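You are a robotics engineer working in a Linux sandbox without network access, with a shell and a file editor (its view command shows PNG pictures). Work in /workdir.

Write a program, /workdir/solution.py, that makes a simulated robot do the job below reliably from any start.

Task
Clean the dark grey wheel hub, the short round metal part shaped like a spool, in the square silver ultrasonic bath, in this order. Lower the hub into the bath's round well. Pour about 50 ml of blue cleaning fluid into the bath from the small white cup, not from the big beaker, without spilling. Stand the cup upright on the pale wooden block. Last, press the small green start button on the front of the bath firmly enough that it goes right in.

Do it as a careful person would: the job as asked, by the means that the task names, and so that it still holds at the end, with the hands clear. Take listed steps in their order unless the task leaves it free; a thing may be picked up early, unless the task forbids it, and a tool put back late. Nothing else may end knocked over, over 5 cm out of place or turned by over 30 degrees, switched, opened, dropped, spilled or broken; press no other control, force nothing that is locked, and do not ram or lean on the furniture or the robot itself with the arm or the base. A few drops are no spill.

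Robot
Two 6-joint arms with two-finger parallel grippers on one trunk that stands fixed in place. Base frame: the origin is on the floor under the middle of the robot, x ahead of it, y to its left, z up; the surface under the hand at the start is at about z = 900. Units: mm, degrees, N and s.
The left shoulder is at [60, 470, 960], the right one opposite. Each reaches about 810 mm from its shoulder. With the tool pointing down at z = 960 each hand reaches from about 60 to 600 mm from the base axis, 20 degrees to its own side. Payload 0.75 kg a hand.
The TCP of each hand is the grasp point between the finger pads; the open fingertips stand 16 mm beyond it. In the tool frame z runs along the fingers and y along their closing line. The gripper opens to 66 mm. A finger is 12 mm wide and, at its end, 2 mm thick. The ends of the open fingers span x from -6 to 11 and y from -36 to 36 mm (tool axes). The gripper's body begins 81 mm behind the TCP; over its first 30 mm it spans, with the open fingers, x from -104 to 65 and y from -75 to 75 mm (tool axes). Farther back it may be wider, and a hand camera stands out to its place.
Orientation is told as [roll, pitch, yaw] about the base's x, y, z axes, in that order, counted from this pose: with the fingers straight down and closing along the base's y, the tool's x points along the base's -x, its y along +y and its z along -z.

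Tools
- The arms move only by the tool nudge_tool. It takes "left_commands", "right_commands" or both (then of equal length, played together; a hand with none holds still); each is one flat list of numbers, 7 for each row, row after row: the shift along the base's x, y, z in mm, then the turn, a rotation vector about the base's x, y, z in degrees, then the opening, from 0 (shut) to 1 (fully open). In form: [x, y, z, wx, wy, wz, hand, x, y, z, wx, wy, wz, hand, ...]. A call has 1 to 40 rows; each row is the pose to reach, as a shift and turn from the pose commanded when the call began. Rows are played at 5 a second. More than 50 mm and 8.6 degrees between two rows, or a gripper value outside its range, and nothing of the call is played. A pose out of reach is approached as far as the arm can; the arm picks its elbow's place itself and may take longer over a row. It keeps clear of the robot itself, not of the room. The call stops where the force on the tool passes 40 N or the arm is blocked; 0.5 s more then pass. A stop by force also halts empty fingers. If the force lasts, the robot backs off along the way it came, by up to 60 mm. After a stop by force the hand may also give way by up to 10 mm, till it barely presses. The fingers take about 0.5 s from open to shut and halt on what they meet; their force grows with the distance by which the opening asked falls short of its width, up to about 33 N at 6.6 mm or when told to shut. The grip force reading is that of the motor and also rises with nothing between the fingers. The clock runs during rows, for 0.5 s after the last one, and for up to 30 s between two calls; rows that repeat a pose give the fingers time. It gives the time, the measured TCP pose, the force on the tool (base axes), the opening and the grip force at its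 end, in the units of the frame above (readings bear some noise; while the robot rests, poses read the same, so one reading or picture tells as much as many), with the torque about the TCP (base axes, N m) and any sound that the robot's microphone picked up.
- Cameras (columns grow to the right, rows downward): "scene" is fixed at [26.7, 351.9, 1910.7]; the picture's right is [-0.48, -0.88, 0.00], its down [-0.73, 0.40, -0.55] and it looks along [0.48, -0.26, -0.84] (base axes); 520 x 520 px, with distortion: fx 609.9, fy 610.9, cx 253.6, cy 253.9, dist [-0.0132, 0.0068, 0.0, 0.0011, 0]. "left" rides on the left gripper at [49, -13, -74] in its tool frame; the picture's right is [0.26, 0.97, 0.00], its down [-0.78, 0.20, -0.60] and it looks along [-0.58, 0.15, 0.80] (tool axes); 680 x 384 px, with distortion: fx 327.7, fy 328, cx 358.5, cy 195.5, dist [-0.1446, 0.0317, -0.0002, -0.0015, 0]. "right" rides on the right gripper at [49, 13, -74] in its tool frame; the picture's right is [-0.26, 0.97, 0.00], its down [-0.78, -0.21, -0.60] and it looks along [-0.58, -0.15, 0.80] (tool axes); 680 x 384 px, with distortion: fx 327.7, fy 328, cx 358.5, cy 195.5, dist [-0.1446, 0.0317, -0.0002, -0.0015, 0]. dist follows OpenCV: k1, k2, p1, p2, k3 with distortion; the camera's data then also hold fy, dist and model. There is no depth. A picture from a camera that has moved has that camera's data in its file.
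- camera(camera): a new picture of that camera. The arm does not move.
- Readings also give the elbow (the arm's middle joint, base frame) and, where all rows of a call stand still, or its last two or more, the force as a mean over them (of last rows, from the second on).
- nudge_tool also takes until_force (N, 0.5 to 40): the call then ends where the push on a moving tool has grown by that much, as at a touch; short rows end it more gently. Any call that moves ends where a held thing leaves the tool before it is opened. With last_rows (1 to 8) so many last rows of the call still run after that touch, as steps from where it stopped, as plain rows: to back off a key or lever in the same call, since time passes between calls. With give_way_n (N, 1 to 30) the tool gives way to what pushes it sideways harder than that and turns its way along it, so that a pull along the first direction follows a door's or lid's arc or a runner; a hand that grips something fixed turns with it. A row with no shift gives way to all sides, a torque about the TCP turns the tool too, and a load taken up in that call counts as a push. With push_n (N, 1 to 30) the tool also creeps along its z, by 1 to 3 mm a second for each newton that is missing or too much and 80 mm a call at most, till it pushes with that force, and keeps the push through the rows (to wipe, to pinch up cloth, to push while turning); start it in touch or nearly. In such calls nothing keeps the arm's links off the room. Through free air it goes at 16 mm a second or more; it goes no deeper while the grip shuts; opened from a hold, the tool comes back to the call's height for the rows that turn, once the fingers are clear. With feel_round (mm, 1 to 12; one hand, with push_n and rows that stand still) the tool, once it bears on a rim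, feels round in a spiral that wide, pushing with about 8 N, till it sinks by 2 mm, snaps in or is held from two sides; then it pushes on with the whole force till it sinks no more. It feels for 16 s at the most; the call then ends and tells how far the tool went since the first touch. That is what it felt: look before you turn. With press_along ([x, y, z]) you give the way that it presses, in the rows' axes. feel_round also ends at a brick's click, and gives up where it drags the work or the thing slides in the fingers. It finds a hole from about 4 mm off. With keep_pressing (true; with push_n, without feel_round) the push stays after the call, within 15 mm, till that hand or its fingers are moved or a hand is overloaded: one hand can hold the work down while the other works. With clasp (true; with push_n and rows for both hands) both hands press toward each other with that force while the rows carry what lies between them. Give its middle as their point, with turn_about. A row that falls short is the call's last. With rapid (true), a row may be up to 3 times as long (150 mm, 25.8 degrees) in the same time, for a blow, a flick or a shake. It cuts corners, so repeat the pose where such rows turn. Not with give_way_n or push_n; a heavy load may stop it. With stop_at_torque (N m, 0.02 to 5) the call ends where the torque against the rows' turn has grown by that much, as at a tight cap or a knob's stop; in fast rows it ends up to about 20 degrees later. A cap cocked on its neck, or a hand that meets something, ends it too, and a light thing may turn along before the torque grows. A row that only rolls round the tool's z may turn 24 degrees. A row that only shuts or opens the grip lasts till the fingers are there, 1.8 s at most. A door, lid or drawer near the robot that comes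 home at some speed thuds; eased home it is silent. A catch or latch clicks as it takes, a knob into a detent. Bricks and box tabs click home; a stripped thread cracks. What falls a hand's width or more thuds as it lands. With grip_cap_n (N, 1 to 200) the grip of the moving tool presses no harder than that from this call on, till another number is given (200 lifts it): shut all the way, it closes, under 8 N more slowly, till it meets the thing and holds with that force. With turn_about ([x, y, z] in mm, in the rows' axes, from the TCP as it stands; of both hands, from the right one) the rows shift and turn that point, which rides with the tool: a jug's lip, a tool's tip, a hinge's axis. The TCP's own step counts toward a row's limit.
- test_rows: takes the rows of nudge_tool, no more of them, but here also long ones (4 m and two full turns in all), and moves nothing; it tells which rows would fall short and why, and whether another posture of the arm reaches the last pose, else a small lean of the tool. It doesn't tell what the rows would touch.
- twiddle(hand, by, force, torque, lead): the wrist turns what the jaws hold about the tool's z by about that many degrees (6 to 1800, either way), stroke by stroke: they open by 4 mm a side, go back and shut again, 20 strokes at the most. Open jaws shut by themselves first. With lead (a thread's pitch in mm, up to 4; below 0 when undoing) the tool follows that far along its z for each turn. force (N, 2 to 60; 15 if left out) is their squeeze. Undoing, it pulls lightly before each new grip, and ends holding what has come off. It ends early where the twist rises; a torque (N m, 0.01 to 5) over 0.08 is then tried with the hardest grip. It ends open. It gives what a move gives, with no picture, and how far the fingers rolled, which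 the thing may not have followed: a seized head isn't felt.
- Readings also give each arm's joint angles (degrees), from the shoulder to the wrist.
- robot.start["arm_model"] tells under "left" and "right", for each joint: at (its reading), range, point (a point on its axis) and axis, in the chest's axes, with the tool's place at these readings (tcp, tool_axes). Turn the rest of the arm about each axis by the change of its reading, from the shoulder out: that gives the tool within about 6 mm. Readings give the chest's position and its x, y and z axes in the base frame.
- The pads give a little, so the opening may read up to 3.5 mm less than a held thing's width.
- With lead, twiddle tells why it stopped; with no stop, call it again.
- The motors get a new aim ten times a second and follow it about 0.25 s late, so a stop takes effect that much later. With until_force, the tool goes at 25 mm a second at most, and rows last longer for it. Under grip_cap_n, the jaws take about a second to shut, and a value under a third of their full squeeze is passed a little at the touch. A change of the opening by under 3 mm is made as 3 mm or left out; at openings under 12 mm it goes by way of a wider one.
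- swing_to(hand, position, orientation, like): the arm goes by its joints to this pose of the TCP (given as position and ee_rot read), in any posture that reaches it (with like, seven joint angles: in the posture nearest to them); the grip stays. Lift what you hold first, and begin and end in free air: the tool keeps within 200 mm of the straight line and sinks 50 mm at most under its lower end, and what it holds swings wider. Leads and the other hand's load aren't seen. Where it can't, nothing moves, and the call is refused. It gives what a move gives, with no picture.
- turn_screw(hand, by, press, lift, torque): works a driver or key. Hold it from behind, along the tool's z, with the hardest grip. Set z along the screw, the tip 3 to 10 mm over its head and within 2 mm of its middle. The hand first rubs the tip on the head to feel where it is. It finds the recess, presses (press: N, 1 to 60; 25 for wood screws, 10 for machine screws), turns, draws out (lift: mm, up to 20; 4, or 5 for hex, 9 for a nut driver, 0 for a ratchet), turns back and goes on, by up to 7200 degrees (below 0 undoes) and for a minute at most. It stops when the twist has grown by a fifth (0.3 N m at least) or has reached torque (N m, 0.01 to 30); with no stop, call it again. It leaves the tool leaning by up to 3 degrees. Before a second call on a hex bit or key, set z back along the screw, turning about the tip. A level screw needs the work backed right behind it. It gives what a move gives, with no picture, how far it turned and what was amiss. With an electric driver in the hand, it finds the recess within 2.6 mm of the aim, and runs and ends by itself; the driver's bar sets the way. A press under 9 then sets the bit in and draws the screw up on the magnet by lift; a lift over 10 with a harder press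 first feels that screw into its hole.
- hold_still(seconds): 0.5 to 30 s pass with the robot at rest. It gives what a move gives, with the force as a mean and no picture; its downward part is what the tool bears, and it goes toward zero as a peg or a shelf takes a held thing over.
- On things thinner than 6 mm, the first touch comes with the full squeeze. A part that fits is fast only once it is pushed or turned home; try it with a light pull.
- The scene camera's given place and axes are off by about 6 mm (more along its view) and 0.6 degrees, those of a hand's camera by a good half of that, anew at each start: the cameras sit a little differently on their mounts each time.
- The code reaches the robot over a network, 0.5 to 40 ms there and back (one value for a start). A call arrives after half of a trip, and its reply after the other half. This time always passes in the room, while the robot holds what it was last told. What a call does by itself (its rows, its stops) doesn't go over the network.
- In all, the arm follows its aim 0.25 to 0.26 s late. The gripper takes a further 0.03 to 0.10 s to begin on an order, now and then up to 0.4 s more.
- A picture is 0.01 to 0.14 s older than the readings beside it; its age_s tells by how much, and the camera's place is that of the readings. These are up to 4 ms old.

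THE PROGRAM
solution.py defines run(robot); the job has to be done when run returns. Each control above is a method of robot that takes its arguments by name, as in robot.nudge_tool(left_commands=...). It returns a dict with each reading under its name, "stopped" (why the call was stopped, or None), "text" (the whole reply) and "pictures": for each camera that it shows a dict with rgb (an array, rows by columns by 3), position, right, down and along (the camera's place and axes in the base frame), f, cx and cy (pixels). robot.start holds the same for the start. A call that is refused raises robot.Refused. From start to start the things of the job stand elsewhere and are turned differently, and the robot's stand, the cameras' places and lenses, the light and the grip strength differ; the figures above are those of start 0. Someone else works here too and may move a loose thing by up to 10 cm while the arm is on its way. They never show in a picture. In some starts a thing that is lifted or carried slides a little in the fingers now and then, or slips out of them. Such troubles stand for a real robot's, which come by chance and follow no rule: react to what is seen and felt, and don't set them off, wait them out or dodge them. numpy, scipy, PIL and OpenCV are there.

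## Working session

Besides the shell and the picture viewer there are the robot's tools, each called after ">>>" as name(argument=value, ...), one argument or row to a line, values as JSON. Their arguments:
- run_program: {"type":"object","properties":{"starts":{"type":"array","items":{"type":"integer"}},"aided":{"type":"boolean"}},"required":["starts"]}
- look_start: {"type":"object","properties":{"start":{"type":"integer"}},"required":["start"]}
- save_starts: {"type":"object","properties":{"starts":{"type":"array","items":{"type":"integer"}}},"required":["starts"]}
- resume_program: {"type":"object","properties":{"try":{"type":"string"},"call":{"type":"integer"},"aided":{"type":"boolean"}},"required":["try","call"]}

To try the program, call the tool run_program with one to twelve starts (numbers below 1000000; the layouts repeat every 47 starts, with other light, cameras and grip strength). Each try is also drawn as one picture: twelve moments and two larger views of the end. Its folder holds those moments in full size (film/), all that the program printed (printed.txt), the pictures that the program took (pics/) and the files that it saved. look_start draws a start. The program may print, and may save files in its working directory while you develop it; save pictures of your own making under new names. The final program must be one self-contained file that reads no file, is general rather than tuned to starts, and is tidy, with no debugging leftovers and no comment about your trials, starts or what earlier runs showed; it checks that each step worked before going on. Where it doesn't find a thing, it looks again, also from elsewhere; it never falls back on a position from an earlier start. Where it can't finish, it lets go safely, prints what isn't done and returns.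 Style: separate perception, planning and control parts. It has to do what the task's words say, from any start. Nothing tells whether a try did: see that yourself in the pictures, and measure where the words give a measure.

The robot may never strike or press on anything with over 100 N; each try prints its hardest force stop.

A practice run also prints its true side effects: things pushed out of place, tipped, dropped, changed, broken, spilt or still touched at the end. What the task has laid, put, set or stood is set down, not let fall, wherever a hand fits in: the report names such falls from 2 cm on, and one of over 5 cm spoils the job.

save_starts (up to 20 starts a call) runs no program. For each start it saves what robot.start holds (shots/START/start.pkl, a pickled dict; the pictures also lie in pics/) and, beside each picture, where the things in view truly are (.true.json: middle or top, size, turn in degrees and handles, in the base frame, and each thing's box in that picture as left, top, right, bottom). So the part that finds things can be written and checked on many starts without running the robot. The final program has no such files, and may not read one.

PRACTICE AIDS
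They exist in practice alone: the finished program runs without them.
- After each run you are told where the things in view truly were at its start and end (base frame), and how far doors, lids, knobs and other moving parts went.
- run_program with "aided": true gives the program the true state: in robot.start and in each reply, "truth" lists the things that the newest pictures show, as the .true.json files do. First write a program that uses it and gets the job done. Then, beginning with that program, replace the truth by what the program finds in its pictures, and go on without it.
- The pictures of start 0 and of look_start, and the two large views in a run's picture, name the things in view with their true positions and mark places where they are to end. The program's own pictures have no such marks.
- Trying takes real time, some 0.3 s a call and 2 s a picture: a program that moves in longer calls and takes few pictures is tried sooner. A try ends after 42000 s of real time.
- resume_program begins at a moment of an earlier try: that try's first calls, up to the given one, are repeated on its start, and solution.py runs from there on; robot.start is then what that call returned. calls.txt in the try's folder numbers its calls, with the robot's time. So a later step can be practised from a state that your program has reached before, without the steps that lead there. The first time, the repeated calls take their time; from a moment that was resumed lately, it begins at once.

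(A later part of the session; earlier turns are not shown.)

```bash
cd /workdir && cat src/c_plan.py
```

```text
# ----------------------------------------------------------------------------
# Planning: the arm's kinematics
# ----------------------------------------------------------------------------

JOINTS = [0, 1, 3, 4, 5, 6]  # the six of the seven told joints that move
LEAST_BEND, EASY_BEND = 7.0, 50.0  # of the elbow
SLACK_BEND = 24.0  # below it, some degrees of the elbow hardly change the reach
TRAVEL_SLACK = 100.0


def aim(heading, tilt, rolled=False):
    """Tool axes that point outward by tilt from straight down; rolled puts the camera on top."""
    return about_z(heading) @ about_y(-tilt) @ TOOL_DOWN @ about_z(180.0 * rolled)


def resampled(path, marks, wanted):
    return np.stack([np.interp(wanted, marks, angles) for angles in np.transpose(path)], 1)


class Kinematics:
    """A waist, two links in a vertical plane and a three-axis wrist that stays bent one way."""

    def __init__(self, start, side):
        model = start["arm_model"][side]
        shoulder, elbow, wrist = (np.array(model["point"][k], float) for k in (1, 3, 5))
        self.shoulder = np.array(start["chest position"], float) + shoulder
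        self.upper, self.fore = length(elbow - shoulder), length(wrist - elbow)
        self.hand = length(np.array(model["tcp"]) - wrist)
        sense = float(np.sign(model["axis"][0][2]))
        self.senses = np.array([sense, 1, 1, sense, 1, sense])
        outward = (elbow - shoulder) @ about_z(sense * model["at"][0])[:, 0]
        self.crank = math.degrees(math.atan2(outward, elbow[2] - shoulder[2])) - model["at"][1]
        self.limits = np.array(model["range"], float)[JOINTS]
        self.limits[2, 0], self.limits[4, 0] = self.crank, 0.0

    def read(self, angles):
        return np.array(angles, float)[JOINTS] * self.senses

    def elbow(self, q):
        return self.shoulder + (about_z(q[0]) @ about_y(q[1] + self.crank))[:, 2] * self.upper

    def forward(self, q):
        forearm = about_z(q[0]) @ about_y(q[1] + q[2])
        axes = forearm @ about_z(q[3]) @ about_y(q[4]) @ about_z(q[5])
        return Pose(self.elbow(q) + forearm[:, 2] * self.fore + axes[:, 2] * self.hand, axes)

    def inverse(self, pose):
        """The joint angles for a tool pose; a pose too far off gives the stretched arm."""
        wrist = pose.at - pose.axes[:, 2] * self.hand - self.shoulder
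        cosine = (wrist @ wrist - self.upper ** 2 - self.fore ** 2) / (2 * self.upper * self.fore)
        bend = max(math.acos(np.clip(cosine, -1, 1)), math.radians(LEAST_BEND))
        rise = (math.atan2(length(wrist[:2]), wrist[2])
                - math.atan2(self.fore * math.sin(bend), self.upper + self.fore * math.cos(bend)))
        return self.pointing([bearing_of(wrist), math.degrees(rise) - self.crank, math.degrees(bend) + self.crank], pose.axes)

    def pointing(self, q, axes):
        """The joint angles that keep waist, shoulder and elbow of q and give the tool these axes."""
        rest = (about_z(q[0]) @ about_y(q[1] + q[2])).T @ axes
        return np.r_[q[:3], bearing_of(rest[:, 2]), math.degrees(math.acos(np.clip(rest[2, 2], -1, 1))),
                     bearing_of([-rest[2, 0], rest[2, 1]])]

    def with_elbow(self, q, elbow):
        """The joint angles with another elbow that, near full reach, give almost the same tool pose."""
        return self.pointing([q[0], q[1] - (elbow - q[2]) / 2, elbow], self.forward(q).axes)

    def bend(self, pose):
        return self.inverse(pose)[2] - self.crank

    def spare(self, pose):
        """By how many degrees the joints stay off their ends, the stretched arm and the straight wrist."""
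        q = self.inverse(pose)
        return float(min((q - self.limits[:, 0] - [6, 4, 11, 7, 14, 7]).min(), (self.limits[:, 1] - 7 - q).min()))

    def heading(self, point):
        return bearing_of(point - self.shoulder)

    def distance(self, point):
        return length((point - self.shoulder)[:2])

    def outward(self, point):
        return about_z(self.heading(point))[:, 0]

    def swung(self, pose, angle):
        return standing(*self.shoulder, angle) @ pose.shifted(-self.shoulder)

    def strides(self, path):
        """How far the tool shifts and turns from each row of joint angles to the next."""
        poses = [self.forward(q) for q in path]
        return np.transpose([(length(b.at - a.at), length(turn_vector(b.axes @ a.axes.T))) for a, b in zip(poses, poses[1:])])

    def way(self, q, end):
        """Joint angles along an even way round the shoulder, from q to a tool pose."""
        start, last = self.forward(q), self.inverse(end)
        if max(q[2], last[2]) - self.crank < SLACK_BEND and abs(q[2] - last[2]) < 6:
            last = self.with_elbow(last, q[2])
            end = self.forward(last)
        shares = np.linspace(0, 1, 3 + int(np.abs(last - q).max() / 2))[1:]
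        swing, roll = self.heading(end.at) - self.heading(start.at), last[5] - q[5]
        end = self.swung(Pose(end.at, end.axes @ about_z(-roll)), -swing)
        six = np.r_[end.at - start.at, turn_vector(end.axes @ start.axes.T)]
        way = np.array([self.inverse(self.swung(start.nudged(share * six, np.zeros(3)), share * swing)) for share in shares])
        way[:, 5] = q[5] + (way[:, 5] - q[5] + 180) % 360 - 180 + shares * roll
        return list(way)

    def headroom(self, path):
        return min(headroom(self.forward(q).place(HAND_BODY)) for q in path)

    def arches(self, path, slack):
        """Legs that keep above a path, by at most slack mm, with shoulder and elbow rising and then sinking together."""
        shares = np.linspace(0, 1, 7)
        for apex in (0.0, 1.0, 0.5) if slack < TRAVEL_SLACK else (0.5, 0.0, 1.0):
            even = resampled(path, np.linspace(0, 1, len(path)), np.r_[apex * shares, apex + (1 - apex) * shares[1:]])
            top, halves = even[:, 1:3].min(0), (even[:7, 1:3], even[:5:-1, 1:3])
            rising, sinking = (np.minimum(np.minimum.accumulate(half), half[0] + shares[:, None] * (top - half[0])) for half in halves)
            arch = np.vstack([rising, sinking[-2::-1]])
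            if (np.radians(even[:, 1:3] - arch) @ [self.upper + self.fore, self.fore]).max() <= slack:
                arch = np.array([self.pointing(np.r_[q[0], angles], self.forward(q).axes) for q, angles in zip(even, arch)])
                arch[:, 5] = even[:, 5] + (arch[:, 5] - even[:, 5] + 180) % 360 - 180
                if self.headroom(arch) > min(self.headroom(even) - 8, 28.0):
                    return [arch[:7], arch[6:]]
        even = resampled(path, np.linspace(0, 1, len(path)), np.linspace(0, 1, 13))
        return self.arches(even[:7], slack) + self.arches(even[6:], slack)

    def legs(self, path, slack, least_bend):
        """Splits a path so that near full reach shoulder and elbow never turn against each other.

        If they do, their friction reads as a force large enough to stop the arm.
        """
        steps, legs, end = np.diff(path, axis=0), [path[:1]], 0
        for stretched, run in itertools.groupby(np.minimum(path[1:, 2], path[:-1, 2]) < least_bend + self.crank):
            start, end = end, end + len(list(run))
            opposed = start + np.flatnonzero(stretched * steps[start:end, 1] * steps[start:end, 2] < 0)
            parts = [path[start:end + 1]]
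            if len(opposed):
                parts = self.arches(path[opposed[0]:opposed[-1] + 2], slack)
                parts[0] = np.vstack([path[start:opposed[0]], parts[0]])
                parts[-1] = np.vstack([parts[-1], path[opposed[-1] + 2:end + 1]])
            legs[-1:] = [np.vstack([legs[-1], parts[0][1:]]), *parts[1:]]
        return [leg for leg in legs if np.ptp(leg, axis=0).max() > 0.15] or [path]

    def pitched(self, pose, pivot, angle):
        return pose.nudged(np.r_[0, 0, 0, np.cross(self.outward(pivot), UP) * angle], pose.local(pivot))

    def leaned(self, pose, pivot, most):
        """The pose, pitched up about a point by the least angle that brings it in reach; None if none does."""
        tipped = (self.pitched(pose, pivot, angle) for angle in range(most + 1))
        return next((pose for pose in tipped if self.spare(pose) > 0), None)

    def carried(self, pose, pivot, shift):
        """The pose with a point of it shifted; near full reach it pitches about that point, so that the elbow keeps its bend."""
        bend, pose, pivot, angle = min(self.bend(pose), EASY_BEND), pose.shifted(shift), pivot + shift, -25.0
        if bend == EASY_BEND <= self.bend(pose):
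            return pose
        for step in 30.0 / 2 ** np.arange(11):
            angle += step * (self.bend(self.pitched(pose, pivot, angle + step)) < bend)
        return self.pitched(pose, pivot, angle)


class Calibration:
    """How far the joints truly stand from their readings, learnt from what is seen to be level."""
    DOUBT = np.array([0.2, 0.7, 1.0, 2.0, 2.5, 2.5])

    def __init__(self, kinematics):
        self.kinematics, self.offsets, self.covariance = kinematics, np.zeros(6), np.diag(self.DOUBT ** 2)
        self.last = np.zeros(6)

    def learn(self, q, seen, height, noise):
        """A Kalman step for a level thing at a known height; seen is its pose in the tool's frame."""
        def faults(offsets):
            pose = self.kinematics.forward(q + offsets) @ seen
            return np.r_[np.degrees(pose.axes[:2, 2]), pose.at[2] - height]

        self.covariance += np.diag(self.DOUBT ** 2) * 0.2 * min(np.abs(q - self.last).sum() / 150, 1.0)
        slopes = np.stack([(faults(self.offsets + 0.1 * step) - faults(self.offsets)) / 0.1 for step in np.eye(6)], 1)
        fault, expected = faults(self.offsets), slopes @ self.covariance @ slopes.T + np.diag(noise) ** 2
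        surprise = fault @ np.linalg.solve(expected, fault)
        gain = self.covariance @ slopes.T @ np.linalg.inv(expected) * min(1.0, 12.0 / max(surprise, 1e-6))
        self.offsets = self.offsets - gain @ fault
        self.covariance -= gain @ slopes @ self.covariance
        self.last = q


# ----------------------------------------------------------------------------
# Planning: clearance
# ----------------------------------------------------------------------------

def lattice(xs, ys, zs):
    return np.array([(x, y, z) for x in xs for y in ys for z in zs], float)


CABINET_EDGE = np.array([680.0, 1280.0])  # x and z of the lower front edge of the cabinets over the bench
HAND_BODY = np.vstack([
    lattice((-32, 26), np.linspace(-75, 75, 7), (-78, -120)),  # the fingers' rail
    lattice((-26, 26), (-35, 0, 35), (-150, -185, -220)),  # the wrist
    lattice((50,), (-22, 0, 22), (-62, -82)), lattice((66,), (-22, 0, 22), (-71,)),  # the camera
    [(x, y, z) for x, z in ((-107, -113), (-98, -87), (-80, -78), (-90, -122), (-72, -130)) for y in (-22, 22)]])  # the bracket
HUB_BODY = np.vstack([ring(HUB_RADIUS, z, 0, 16)[:, :3] for z in (0.0, 42.0)])
CUP_BODY = np.vstack([ring(CUP_FOOT_RADIUS, 0.0, 0, 16)[:, :3], ring(CUP_RIM_RADIUS, CUP_HEIGHT, 0, 16)[:, :3]])


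def hand_points(tool, opening):
    blade = np.vstack([FINGER_BLADE, (FINGER_BLADE[[0, 1]] + FINGER_BLADE[[6, 5]]) / 2, FINGER_ROOT])
    return tool.place(np.vstack([HAND_BODY, finger_points(blade, 1, opening), finger_points(blade, -1, opening)]))


def arm_points(kinematics, tool, opening):
    wrist, elbow = tool.at - tool.axes[:, 2] * kinematics.hand, kinematics.elbow(kinematics.inverse(tool))
    forearm = wrist + np.linspace(0, 0.7, 5)[:, None] * (elbow - wrist) - 35 * UP
    sideways = 30 * np.cross(kinematics.outward(wrist), UP)
    return np.vstack([hand_points(tool, opening), forearm + sideways, forearm - sideways])


def gaps(shape, pose, points):
    """How far each point is from a standing thing; below zero inside it."""
    local = pose.upright().local(points)
    radius, above = np.linalg.norm(local[:, :2], axis=1), local[:, 2] - shape.height
    if shape in (BLOCK, BATH):
        beyond = np.abs(local[:, :2]) - (BLOCK_HALF if shape is BLOCK else (-PANEL_X, BATH_HALF))
        beside = np.linalg.norm(np.maximum(beyond, 0), axis=1) + np.minimum(beyond.max(1), 0)
        if shape is BATH:
            beside = np.maximum(beside, WELL_RADIUS - 3 - radius)
    else:
        beside = radius - (BEAKER_RIM_RADIUS if shape is BEAKER else CUP_RIM_RADIUS)
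    return np.hypot(np.maximum(beside, 0), np.maximum(above, 0)) + np.minimum(np.maximum(beside, above), 0)


def headroom(points):
    short = CABINET_EDGE - points[:, ::2]
    return (np.linalg.norm(np.maximum(short, 0), axis=1) + np.minimum(short.max(1), 0)).min()


def clearance(points, things, skip=()):
    return min(100.0, headroom(points), *[gaps(shape, pose, points).min() for shape, pose in things.items() if shape not in skip])


def merit(kinematics, poses, opening, things, skip=()):
    """How good a row of tool poses is: by its clearance, then by its joints' room; None if out of reach."""
    spare = min(kinematics.spare(pose) for pose in poses)
    if spare <= -1:
        return None
    room = clearance(np.vstack([arm_points(kinematics, pose, opening) for pose in poses]), things, skip)
    bend = min(kinematics.bend(pose) for pose in poses)
    return min(room, 15.0) + 0.2 * min(room, 40.0) + 0.3 * min(spare, 12.0) + 0.1 * min(bend, EASY_BEND)


def best_of(options):
    """The plan with the highest merit among (merit, plan) pairs; None if there is none."""
    options = [option for option in options if option[0] is not None]
    return max(options, key=lambda option: option[0])[1] if options else None


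# ----------------------------------------------------------------------------
# Planning: hand poses for the steps
# ----------------------------------------------------------------------------

HUB_OPENING, CUP_GRIP_TILT, PRESS_TILT = 40.0, 45.0, 56.0
TRAVEL_Z, HUB_TRAVEL_Z, HUB_OFF_MIDDLE = 1105.0, 1135.0, 37.0
CROSSING_REACH, MACHINES_Z = 620.0, 1110.0  # beyond this reach machines of this height may stand on the bench
ROLLED_SWINGS = (20, 12, 28, 36, 45, 55)  # heading against the arm's plane; without it the last joint is at its end


def hub_grip(heading, tilt):
    """The tool in the hub's frame: the fingertips' low corners beside the bearing, on the shoulder."""
    axes = aim(heading, tilt)
    return Pose(about_z(heading) @ [-1.5, 0, HUB_SHOULDER_Z] - axes @ [FINGER_TIP_X[1], 0, FINGER_TIP_Z], axes)


def pinched_height(grip):
    """How many mm of the hub's bearing lie between the fingers' faces."""
    heights = np.linspace(HUB_SHOULDER_Z, HUB_TOP_Z, 41)
    x, _, z = grip.local(np.outer(heights, UP)).T
    behind = FINGER_TIP_Z - z
    between = (behind > 0) & (x > FINGER_TIP_X[0] - 0.34 * behind) & (x < FINGER_TIP_X[1] + 0.25 * behind)
    return float(between.mean() * np.ptp(heights))


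def cup_grip(heading):
    """The tool in the cup's frame: the fingers round its narrow foot, the camera over its mouth."""
    axes = aim(heading, CUP_GRIP_TILT, rolled=True)
    return Pose(about_z(heading) @ [2.0, 0, 13.0] - axes @ [FINGER_TIP_X[0], 0, FINGER_TIP_Z], axes)


def on(thing, grip):
    """A grip that is given along the base's axes, set on a thing as it was seen."""
    return Pose(thing.at, turn_between(UP, thing.axes[:, 2])) @ grip


def backed(pose, back, up=0.0):
    return pose.shifted(-back * pose.axes[:, 2] + up * UP)


def withdrawn(kinematics, tool):
    """Back and up from what the open fingers stand round; the hand pitches down so that the elbow keeps its bend."""
    ahead, wrist = unit(tool.axes[:, 2] * [1, 1, 0]), -kinematics.hand * UP
    reach = tool.place(wrist) - kinematics.shoulder
    back = np.clip(80 * reach[2] / max(reach @ ahead, 150.0), 0, 50) + 5
    return tool.nudged(np.r_[80 * UP - back * ahead, 15 * np.cross(UP, ahead)], wrist)


def route(kinematics, start, end, height):
    """Tool poses from one place to another that pass at this height, short of the bench's back or higher over it."""
    if length((end.at - start.at)[:2]) < 30 and abs(kinematics.inverse(end)[5] - kinematics.inverse(start)[5]) < 45:
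        return [end]
    reach = np.inf
    if abs(kinematics.heading(end.at) - kinematics.heading(start.at)) > 12:
        reach = max(CROSSING_REACH, min(kinematics.distance(start.at), kinematics.distance(end.at)) - 25)
        height = max(height, np.interp(reach - CROSSING_REACH, (0, 40), (height, MACHINES_Z + 55)))

    def raised(pose, least_bend):
        pose = pose.shifted(UP * max(height - pose.at[2], 0.0))
        for _ in range(30):
            if kinematics.bend(pose) < least_bend or kinematics.distance(pose.at) > reach:
                pose = pose.shifted(-8 * kinematics.outward(pose.at))
        return pose

    bends = [min(kinematics.bend(pose), EASY_BEND) - 1 for pose in (start, end)]
    return [raised(start, bends[0]), raised(end, bends[1]), end]


def plan_view(kinematics, mount, things, point, distance, tilts, side=0):
    """A clear pose from which the hand's camera sees a point over the fingertips; rolled if a side is given."""
    options = []
    for rank, tilt in enumerate(tilts):
        for farther in (0, 40, -40, 80, -80):
            for swing in (20, 30, 45) if side else (0,):
                axes = aim(kinematics.heading(point) + side * swing, tilt, rolled=side != 0)
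                pose = Pose(point - axes @ mount.place(np.array([0, -0.15, 1]) * (distance + farther)), axes)
                if clearance(hand_points(pose, FULL_OPENING), things) > 30 and pose.at[2] > BENCH_Z + 60:
                    value = merit(kinematics, [pose], FULL_OPENING, things)
                    options.append((value and value - rank - 0.05 * abs(farther) - 0.02 * swing, pose))
    return best_of(options)


def plan_hub_grip(kinematics, things, tilt):
    hub, options = things[HUB].upright(), []
    for swing in range(-45, 46, 15):
        heading = kinematics.heading(hub.at) + swing
        grip = on(hub, hub_grip(heading, tilt))
        value = merit(kinematics, [grip, backed(grip, 50, 10)], FULL_OPENING, things, [HUB])
        options.append((value and value - 0.05 * abs(swing), heading))
    return best_of(options)


def plan_cup_grip(kinematics, things, sides=(1, -1)):
    """The heading of the grip and to which side of the arm's plane it swings."""
    cup, options = things[CUP].upright(), []
    for side in sides:
        for rank, swing in enumerate(ROLLED_SWINGS):
            heading = kinematics.heading(cup.at) + side * swing
            grip = on(cup, cup_grip(heading))
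            value = merit(kinematics, [grip, backed(grip, 60), backed(grip, 0, 75)], FULL_OPENING, things, [CUP])
            options.append((value and value - 0.3 * rank - (side != sides[0]), (heading, side)))
    return best_of(options)


def turned_to(tool, heading):
    """A tool pose in a round thing's frame, turned about that thing's axis to this heading."""
    return standing(0, 0, 0, heading - bearing_of(tool.axes[:, 2])) @ tool


def way_down(kinematics, bath, down, pivot):
    """Tool poses down into the well: in over its middle, or as much nearer as the cabinets above it demand."""
    outward, way = kinematics.outward(pivot), []
    sideways = np.cross(UP, outward)
    for rise, share, most_back in ((100, 1.0, 90), (84, 1.0, 38), (62, 0.8, 32), (42, 0.4, 22), (20, 0.0, 0)):
        shift, back = rise * UP + share * sideways * (sideways @ (bath.at - pivot)), outward @ (bath.at - pivot)
        while back < most_back and headroom(kinematics.carried(down, pivot, shift).place(HAND_BODY)) < 30:
            shift, back = shift - 4 * outward, back + 4
        way.append(kinematics.carried(down, pivot, shift))
    return way + [down]


def plan_well(kinematics, bath, grip, side):
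    """The merit and the tool poses of the best way down into the well, to its side away from the pour."""
    bath, options = bath.upright(), []
    for aside, swing in itertools.product((85, 70, 55, 40, 25), (0, -12, 12)):
        spot = bath.at - HUB_OFF_MIDDLE * about_z(kinematics.heading(bath.at) + side * aside)[:, 0]
        tool = turned_to(grip, kinematics.heading(spot) + swing)
        pivot = spot + (WELL_FLOOR_Z + 25) * UP
        down = kinematics.leaned(tool.shifted(spot + WELL_FLOOR_Z * UP), pivot, 10)
        if down:
            lean = (down @ grip.inverse()).lean
            way = way_down(kinematics, bath, down.shifted(UP * HUB_RADIUS * math.sin(math.radians(lean))), pivot)
            hand = np.vstack([hand_points(pose, HUB_OPENING) for pose in way])
            value = (min(gaps(BATH, bath, hand).min(), 18.0) + min(headroom(hand), 25.0) + 0.15 * min(kinematics.bend(down), 30.0)
                     + 0.15 * aside - 0.7 * lean - 0.03 * abs(swing))
            if min(kinematics.spare(pose) for pose in way) > -2:
                options.append((value, (value, way)))
    return best_of(options) or (None, None)


def plan_low_carry(kinematics, things, tool, grip):
    """Tool poses that take the lifted hub toward the bath, low over the bench and wide of everything.

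    From their end the way up to the well does not pass over the cup.  There are none if no such way is clear.
    """
    def room(pose):
        return clearance(np.vstack([hand_points(pose, HUB_OPENING), (pose @ grip.inverse()).place(HUB_BODY)]), things)

    bath, least, options = things[BATH].upright(), min(room(tool) - 3, 28.0), []
    for x, y, swing in lattice(range(-180, -360, -35), range(-150, 151, 25), (0, 20, 40)):
        spot = np.r_[bath.place([x, y, 0])[:2], (tool @ grip.inverse()).at[2]]
        end = turned_to(grip, kinematics.heading(spot) + swing).shifted(spot)
        if room(end) < 28 or kinematics.spare(end) < 0:
            continue
        off_cup = gaps(CUP, things[CUP], np.linspace(spot, bath.at + 30 * UP, 12)).min()
        value = min(off_cup, 80) - 0.4 * math.hypot(x, y) - 0.2 * swing
        corner = kinematics.swung(tool, 0.8 * (kinematics.heading(end.at) - kinematics.heading(tool.at)))
        options += [(value + min(room(end), 45), [end]), (value + min(room(end), room(corner), 45) - 5, [corner, end])]
    for _, poses in sorted(options, key=lambda option: -option[0]):
        way = [q for a, b in zip([tool] + poses, poses) for q in kinematics.way(kinematics.inverse(a), b)]
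        if all(room(kinematics.forward(q)) > least for q in way):
            return poses
    return []


def plan_hub_tilt(kinematics, bath, side):
    """How far the hand has to tilt on the hub so that it reaches into the well."""
    return best_of([(plan_well(kinematics, bath, hub_grip(0, tilt), side)[0], tilt) for tilt in (25, 30, 35, 40)])


@dataclass(frozen=True, eq=False)
class Pour:
    """Tips the held cup, sideways and forward, by rolling the last joint alone."""
    level: Pose  # the tool before it rolls
    grip: Pose
    side: int

    def rolled(self, roll):
        return Pose(self.level.at, self.level.axes @ about_z(-self.side * roll))

    def tool(self, tilt):
        rolls = np.arange(0.0, 171.0, 5.0)
        leans = np.maximum.accumulate([(self.rolled(roll) @ self.grip.inverse()).lean for roll in rolls])
        return self.rolled(np.interp(tilt, leans, rolls))

    def shifted(self, shift):
        return replace(self, level=self.level.shifted(shift))


def stream(cup):
    """Where the fluid may fall from a tilted cup: off its foot, off its lip and thrown past the lip."""
    way = unit(cup.axes[:, 2] * [1, 1, 0])
    down = unit(cup.axes[:, 2] * cup.axes[2, 2] - UP)
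    lip = cup.place(UP * CUP_HEIGHT) + CUP_RIM_RADIUS * down
    return np.array([cup.at + CUP_FOOT_RADIUS * down, lip, lip + 25 * way])[:, :2]


def plan_pour(kinematics, things, grip, side, tilts):
    """The lowest pour over these tilts whose stream stays well inside the rim and misses the hub."""
    bath, hub, options = things[BATH].upright(), things[HUB].upright(), []
    for swing, pitch in lattice((0, -10, -20), (40, 45, 50, 55, 60), (0,))[:, :2]:
        heading = kinematics.heading(bath.at) + side * swing
        middle = Pour(Pose(bath.at + (BATH_HEIGHT + 24) * UP, aim(heading, pitch, rolled=True)), grip, side)
        tools = [middle.tool(tilt) for tilt in tilts]
        cups = [tool @ grip.inverse() for tool in tools]
        if cups[-1].lean < tilts[-1] - 1:
            continue
        hand = np.vstack([hand_points(tool, 2 * CUP_FOOT_RADIUS) for tool in tools])
        body, falls = np.vstack([cup.place(CUP_BODY) for cup in cups]), np.array([stream(cup) for cup in cups[1:]])
        for shift in lattice(range(-48, 49, 8), range(-56, 57, 8), (0,)) @ about_z(heading).T:
            inside = WELL_RADIUS - np.linalg.norm(falls + (shift - bath.at)[:2], axis=2).max()
            if inside < 15:
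                continue
            off_hub = np.linalg.norm(falls[:, 1:] + (shift - hub.at)[:2], axis=2).min() - HUB_RADIUS
            for rise in range(0, 60, 4):
                moved = shift + rise * UP
                if min(gaps(BATH, bath, hand + moved).min() - 4, gaps(BATH, bath, body + moved).min(),
                       (body + moved)[:, 2].min() - hub.at[2] - HUB_TOP_Z) > 11:
                    break
            spare = min(kinematics.spare(tool.shifted(moved)) for tool in tools)
            if spare > 0:
                value = min(inside, 35) + 0.7 * min(off_hub, 25) - 0.3 * rise - 0.2 * pitch + 0.2 * min(spare, 15)
                options.append((value, middle.shifted(moved)))
    return best_of(options)


def before_pour(kinematics, pour):
    """The tool with the cup upright over the well."""
    at = pour.level.at - 30 * kinematics.outward(pour.level.at)
    at[2] = max(at[2] + 12, TRAVEL_Z - 10)
    pose = Pose(at, turned_to(pour.grip, kinematics.heading(at) + ROLLED_SWINGS[0] * pour.side).axes)
    return kinematics.leaned(pose, at, 20) or pose


def stand_poses(kinematics, grip, spot, heading):
    """The tool with the held cup over a spot and with the cup on it; None if that is out of reach."""
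    down = kinematics.leaned(turned_to(grip, heading).shifted(spot), spot, 14)
    if not down:
        return None
    down = down.shifted(UP * CUP_FOOT_RADIUS * math.sin(math.radians((down @ grip.inverse()).lean)))
    return kinematics.carried(down, spot, 40 * UP), down


def plan_stand(kinematics, things, grip, side, spot):
    """The merit and the hand's heading for standing the cup on a spot."""
    options = []
    for rank, swing in enumerate(ROLLED_SWINGS):
        heading = kinematics.heading(spot) + side * swing
        poses = stand_poses(kinematics, grip, spot, heading)
        value = poses and merit(kinematics, [*poses, withdrawn(kinematics, poses[1])], FULL_OPENING, things, [CUP])
        if value is not None:
            options.append((value - 1.5 * (poses[1] @ grip.inverse()).lean - 0.3 * rank, heading))
    return max(options, default=(None, None))


def press_pose(bath, axes, depth=0.0):
    """The tool with the shut fingertips' foremost corner on the middle of the button, or so much deeper."""
    return Pose(bath.place(BUTTON + [depth, 0, 0]) - axes @ [FINGER_TIP_X[0], 0, FINGER_TIP_Z], axes)


def before_button(bath, axes):
    return press_pose(bath, axes, -45.0).shifted(30 * UP)


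def plan_press(kinematics, things):
    """The merit and the tool's axes for pressing the button."""
    bath, options = things[BATH].upright(), []
    for tilt, swing in itertools.product((56, 50), (0, -12, 12, -22, 22, -30, 30, -36, 36, -44, 44)):
        axes = aim(bearing_of(bath.axes[:, 0]) + swing, tilt)
        pressing, way = press_pose(bath, axes), [before_button(bath, axes).shifted(up * UP) for up in (0, 35, 70)]
        values = [merit(kinematics, way, FULL_OPENING, things), merit(kinematics, [pressing], 0.0, things, [BATH])]
        if None not in values and gaps(BATH, bath, pressing.place(HAND_BODY)).min() > 9:
            options.append((min(values) - 0.15 * abs(swing) + 0.3 * (tilt - 56), swing, axes))
    return max(options, key=lambda option: option[0], default=(None, None, None))[::2]


@dataclass(frozen=True, eq=False)
class Ending:
    """Where on the block the cup is stood, in which heading of the hand, and the tool's axes at the button."""
    spot: np.ndarray
    heading: float
    press: np.ndarray


def plan_ending(kinematics, things, grip, side):
    """Picks among the spots that bear the cup's whole foot one that leaves room to press the button."""
    block, options = things[BLOCK].upright(BLOCK.pivot), []
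    for x, y in ((0, 0), (-17, 0), (17, 0), (0, -8), (0, 8), (-32, -7), (-32, 7), (32, -7), (32, 7)):
        spot = block.place([x, y, BLOCK_HEIGHT])
        standing_value, heading = plan_stand(kinematics, things, grip, side, spot)
        if heading is not None:
            pressing_value, press = plan_press(kinematics, {**things, CUP: standing(*spot)})
            if press is not None:
                options.append((standing_value + pressing_value - 0.15 * abs(x) - 0.4 * abs(y), Ending(spot, heading, press)))
    return best_of(options)


def plan_watch(kinematics, view, mount, points):
    """A pose for the idle hand, out of the working arm's way, in which its camera sees most of these groups of points."""
    options = []
    for place, heading, pitch in itertools.product(([230, 40, 270], [330, 20, 300]), range(50, 101, 5), range(110, 141, 5)):
        along = about_z(heading) @ about_y(pitch) @ UP
        right = unit(np.cross(UP, along))
        view.pose = Pose(kinematics.shoulder + place, np.c_[right, np.cross(along, right), along])
        tool = view.pose @ mount.inverse()
        shares = [view.shows(view.project(group)).mean() for group in points]
        options.append((min(shares) + sum(shares) if kinematics.spare(tool) > 0 else None, tool))
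    return best_of(options)
```

```bash
cd /workdir && cat src/d_control.py; cat dev/sub.py dev/show.py dev/mvs.py dev/rows.py
```

```text
# ----------------------------------------------------------------------------
# Control: the arm
# ----------------------------------------------------------------------------

ROW_SHIFT, ROW_JOINT_TURNS = 18.0, np.array([4.0, 3.0, 4.0, 6.0, 4.0, 9.0])  # for each row, at a pace of 1
PLAIN_ROW, MOST_ROW_TURN, ROWS_A_CALL = (49.0, 8.4), 23.0, 40
STRETCHED_PACE = 1.6
JOINT_FRICTION = np.array([0.12, 0.7, 0.5, 0.25, 0.22, 0.22])  # degrees by which a joint trails its command
MOST_SAG = np.array([1.0, 5.0, 4.0, 2.5, 3.0, 2.5])


class Setback(Exception):
    """A step has gone wrong; a new attempt may mend that."""


def friction_share(bend):
    """How large friction reads as a force at this bend of the elbow, against its peak at 20 degrees."""
    ratio = math.sin(math.radians(bend / 2)) / math.sin(math.radians(10.0))
    return 2 * ratio / (1 + ratio ** 2)


def eased(count, depth):
    """Shares of a way for so many rows, slower at both ends."""
    shares = np.linspace(0, 1, 1 + count)
    return shares - depth * np.sin(2 * np.pi * shares) / (2 * np.pi)


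class Motion:
    """Rows of joint commands to be played in one go; each leads the wanted angles by the joints' friction and sag."""

    def __init__(self, arm):
        self.arm, self.kinematics = arm, arm.kinematics
        self.q, self.lead, self.opening = arm.q, arm.command - arm.q, arm.opening
        self.senses, self.rows = np.zeros(6), []

    @property
    def offsets(self):
        return self.arm.calibration.offsets

    @property
    def tool(self):
        return self.kinematics.forward(self.q + self.offsets)

    def path(self, poses):
        path = [self.q + self.offsets]
        for pose in poses:
            path += self.kinematics.way(path[-1], pose)
        return np.array(path) - self.offsets

    def hold(self, rows):
        self.rows += [np.r_[self.q + self.lead, self.opening]] * rows
        return self

    def fingers(self, opening, rows=0):
        self.opening = opening
        return self.hold(rows)

    def relax(self):
        """Takes back the lead, so that the joints press on nothing."""
        self.lead, self.senses = self.arm.sag, np.zeros(6)
        return self.hold(1)

    def step(self, before, q, least):
        arm, moving = self.arm, np.abs(q - before) > least
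        self.q, self.senses = q, np.where(moving, np.sign(q - before), self.senses)
        self.lead = np.where(moving, arm.sag + self.senses * arm.friction, self.lead)
        if moving[1] != moving[2] and q[2] - self.kinematics.crank < arm.wary_bend:
            busy, idle = (1, 2) if moving[1] else (2, 1)
            self.lead[idle], self.senses[idle] = arm.sag[idle] + 0.3 * self.senses[busy] * arm.friction[idle], 0.0
        self.hold(1)

    def along(self, path, pace=1.0, slack=15.0):
        for number, leg in enumerate(self.kinematics.legs(path, slack, self.arm.wary_bend)):
            self.hold(2 if number else 0)
            shifts, turns = self.kinematics.strides(leg)
            rows = np.c_[shifts / ROW_SHIFT, np.abs(np.diff(leg, axis=0)) / ROW_JOINT_TURNS].max(1) + 1e-6
            stretched = np.minimum(leg[1:, 2], leg[:-1, 2]) - self.kinematics.crank < self.arm.wary_bend
            marks = np.r_[0.0, np.cumsum(rows / np.where(stretched, min(pace, STRETCHED_PACE), pace))]
            for count in itertools.count(1 + int(max(marks[-1], turns.sum() / MOST_ROW_TURN))):
                angles = resampled(leg, marks, marks[-1] * eased(count, 0.4 if pace < 2 else 0.6))
                if self.kinematics.strides(angles)[1].max() < MOST_ROW_TURN:
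                    break
            for before, q in zip(angles, angles[1:]):
                self.step(before, q, 0.05 / len(angles))
        return self

    def through(self, *poses, pace=1.0, slack=15.0):
        return self.along(self.path(poses), pace, slack)

    def roll(self, pose, rate):
        """Turns the last joint alone to where this pose has it, at so many degrees a second."""
        change = np.eye(6)[5] * (self.kinematics.inverse(pose) - self.offsets - self.q)
        angles = self.q + eased(1 + int(5 * length(change) / rate), 0.5)[:, None] * change
        for before, q in zip(angles, angles[1:]):
            self.step(before, q, 1e-6)
        return self


class Arm:
    """Brings one arm's joints to wanted readings, and learns their friction and sag as it goes."""

    def __init__(self, robot, side):
        self.robot, self.side = robot, side
        self.kinematics = Kinematics(robot.start, side)
        self.calibration = Calibration(self.kinematics)
        self.take(robot.start)
        self.command, self.opening, self.home = self.q, FULL_OPENING, self.tool
        self.sag, self.friction, self.senses = np.zeros(6), JOINT_FRICTION.copy(), np.zeros(6)
        self.false_forces, self.sounds = [], []

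    def take(self, reply):
        self.reply, self.width = reply, reply[self.side + "_width"]
        self.q = self.kinematics.read(reply[self.side + "_joint angles"])

    @property
    def tool(self):
        return self.kinematics.forward(self.q + self.calibration.offsets)

    @property
    def wary_bend(self):
        """The elbow's bend below which the joints' friction may read as a force that stops the arm."""
        peak = np.percentile(self.false_forces, 85) if len(self.false_forces) > 3 else 45.0
        return max((bend for bend in range(20, 70) if peak * friction_share(bend) > 35.0), default=0)

    def within_limits(self, commands):
        return np.clip(commands, self.kinematics.limits[:, 0] + 6, self.kinematics.limits[:, 1] - 6)

    def swing(self, command):
        """Goes to a joint command in a way that makes the commanded pose known exactly."""
        self.command = self.within_limits(command)
        pose, like = self.kinematics.forward(self.command), np.zeros(7)
        like[JOINTS] = self.command * self.kinematics.senses
        angles = Rotation.from_matrix(pose.axes @ TOOL_DOWN).as_euler("xyz", degrees=True)
        try:
            self.take(self.robot.swing_to(hand=self.side, position=pose.at.tolist(), orientation=angles.tolist(),
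                                          like=like.tolist()))
        except self.robot.Refused as refusal:
            self.command = self.q
            raise Setback("the arm cannot swing there: %s" % refusal)
        dev_move(self, [self.command])  # DEV

    def play(self, rows, **options):
        """Plays rows of joint commands and openings; tells whether all of them ran."""
        commands = self.within_limits(rows[:, :6])
        poses = [self.kinematics.forward(q) for q in [self.command, *commands]]
        if np.any(self.kinematics.strides([self.command, *commands]).max(1) > PLAIN_ROW):
            options["rapid"] = True
        flat = np.ravel([np.r_[pose.at - poses[0].at, turn_vector(pose.axes @ poses[0].axes.T), opening / FULL_OPENING]
                         for pose, opening in zip(poses[1:], rows[:, 6])])
        try:
            self.take(self.robot.nudge_tool(**{self.side + "_commands": flat.tolist()}, **options))
        except self.robot.Refused as refusal:
            raise Setback("a move was refused: %s" % refusal)
        self.command, self.opening = commands[-1], rows[-1, 6]
        self.sounds.append(str(self.reply.get("heard")))
        dev_move(self, commands)  # DEV
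        return not self.reply["stopped"] and not any("out of reach" in key for key in self.reply)

    def perform(self, motion, free=True, **options):
        """Plays a motion and tells whether it ran to its end; a slip or a real obstacle is a setback."""
        start, rows = self.q, np.array(motion.hold(1).rows)
        for part in np.array_split(rows, -(-len(rows) // ROWS_A_CALL)):
            if not self.play(part, **options):
                reason = self.reply["stopped"] or "a pose is out of reach"
                self.swing(self.q + self.sag)
                if "left the tool" in reason or self.reply["stopped"] or self.q[2] - self.kinematics.crank > 65:
                    raise Setback(reason)
                self.false_forces = [max(self.false_forces + [40.0]) + 4] * 20
                return False
        if free:
            self.learn(motion, short=np.abs(self.q - start).max() < 6)
        return True

    def learn(self, motion, short):
        """What a joint trails by in free air is its sag plus its friction; a short move back tells the two apart.

        Near full reach the elbow comes to rest anywhere within some degrees, which tells nothing.
        """
        senses, bend = motion.senses, self.q[2] - self.kinematics.crank
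        lead = self.command - (self.q if bend > EASY_BEND - 5 else self.kinematics.with_elbow(self.q, motion.q[2]))
        surplus = senses * (lead - self.sag) - self.friction
        friction = self.friction + 0.35 * surplus * (short & (senses * self.senses < 0))
        self.friction = np.clip(friction, 0.4 * JOINT_FRICTION, 2.0 * JOINT_FRICTION)
        self.sag = np.clip(np.where(senses != 0, lead - senses * self.friction, self.sag), -MOST_SAG, MOST_SAG)
        self.senses = np.where(senses != 0, senses, self.senses)
        if senses[1] * senses[2] < 0 and bend < 100:
            self.false_forces.append(length(self.reply[self.side + "_force"]) / friction_share(bend))

    def follow(self, path, pace=1.0, slack=15.0, free=True, after=None):
        """Leads the joints along a path, at once after another motion if one is given; takes it up again after a stop."""
        stalls = 0
        for _ in range(10):
            before = self.tool
            if self.perform((after or Motion(self)).along(path, pace, slack), free):
                return
            stalls = stalls + 1 if length(self.tool.at - before.at) < 5 else 0
            if stalls > 3:
                break
            nearest = np.abs(path - self.q)[:, :5].sum(1).argmin()
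            path, after = np.vstack([self.q, path[min(nearest + 1, len(path) - 1):]]), None
        raise Setback("the arm is blocked")

    def move(self, *poses, within=None, pace=1.0, slack=15.0, free=True, after=None):
        """Moves the tool through poses and, if asked, homes in till it is within some mm of the last."""
        path = (after or Motion(self)).path(poses)
        self.follow(path, pace, slack, free, after)
        goal = self.kinematics.forward(path[-1] + self.calibration.offsets)
        dev_err(self, goal, 0)  # DEV
        for _ in range(6 if within else 0):
            tool = self.tool
            if max(length(goal.at - tool.at), 1.5 * length(turn_vector(goal.axes @ tool.axes.T))) < within:
                break
            self.follow(np.array([self.q, path[-1]]))
            dev_err(self, goal, _ + 1)  # DEV

    def travel(self, pose, height, within=None, pace=1.3):
        """Moves the tool to a pose by way of a safe height."""
        self.move(*route(self.kinematics, self.tool, pose, height), within=within, pace=pace, slack=TRAVEL_SLACK)

    def lower(self, pose, pace=0.6):
        """Leads the tool below a pose till it stays behind; tells whether it is borne at about the pose's height."""
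        above = np.inf
        for depth in (10.0, 18.0, 26.0):
            self.move(pose.shifted(-depth * UP), pace=pace, slack=25.0, free=False)
            before, above = above, self.tool.at[2] - pose.at[2]
            print("  lower", depth, (self.tool.at - pose.at).round(1), self.reply["t"])  # DEV
            if abs(above) < 4.0 or before - above < 2.5 or above + depth > 22.0:
                return above < 20.0
        return False

    def grip(self, force):
        """Shuts the fingers on a thing; a light grip takes longer."""
        self.perform(Motion(self).fingers(0.0, 3 if force > 30 else 7), grip_cap_n=force)
def sub(p,old,new):
    s=open(p).read(); assert s.count(old)==1,(p,old,s.count(old)); open(p,'w').write(s.replace(old,new))
H,V,P,C,J=['/workdir/src/'+n for n in('a_head.py','b_percep.py','c_plan.py','d_control.py','e_job.py')]
# show.py run cols scale idx...   (idx like 3 or run:3)
exec(open('/workdir/dev/dbg.py').read())
run=sys.argv[1]; ims=[]
for a in sys.argv[4:]:
    r,i=a.split(':') if ':' in a else (run,a)
    e=pics(r)[int(i)]; v=view_of(e); im=(255*(v.rgb[...,::-1]/255)**.8).astype('uint8')
    for name,at,axes,*_ in {f[0]:f for f in e['fits']}.values(): im=draw(v,SH[name].outline,Pose(at,axes),crop=False,im=im)
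    if im.shape[0]>384: im=cv2.resize(im,(384,384),interpolation=cv2.INTER_AREA)
    im=np.ascontiguousarray(im); cv2.putText(im,a,(5,20),0,.7,(0,255,255),2); ims.append(im)
sheet(ims,int(sys.argv[2]),scale=float(sys.argv[3]))
# mvs.py run t0 t1
exec(open('/workdir/dev/dbg.py').read())
s0=pickle.load(open('/workdir/shots/0/start.pkl','rb')); K=Kinematics(s0,'left')
for e in load(sys.argv[1]):
    if e['kind']=='move' and e['side']=='left' and float(sys.argv[2])<=e['reply']['t']<=float(sys.argv[3]):
        r=e['reply']; T=K.forward(e['q']+e['offsets']); C=K.forward(e['cmd'][-1]+e['offsets'])
        print(r['t'],len(e['cmd']),'at',T.at.round(0),'cmd-at',(C.at-T.at).round(0),'q',e['q'].round(0),'lead',(e['cmd'][-1]-e['q']).round(1),'F',r.get('left_force'),'w',r['left_width'],(r['stopped'] or '')[:22],r.get('heard') or '')
# rows.py run t0 t1 : commanded rows of the calls
exec(open('/workdir/dev/dbg.py').read())
s0=pickle.load(open('/workdir/shots/0/start.pkl','rb')); K=Kinematics(s0,'left'); print('crank',K.crank)
for e in load(sys.argv[1]):
    if e['kind']=='move' and e['side']=='left' and float(sys.argv[2])<=e['reply']['t']<=float(sys.argv[3]):
        r=e['reply']; print(r['t'],'q',e['q'].round(2),'sag',e['sag'].round(2),'fr',e['friction'].round(2),'F',r.get('left_force'),(r['stopped'] or '')[:18])
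        for c in e['cmd'][:int(sys.argv[4]) if len(sys.argv)>4 else 99]: print('      ',c.round(2),K.forward(c).at.round(0))
```

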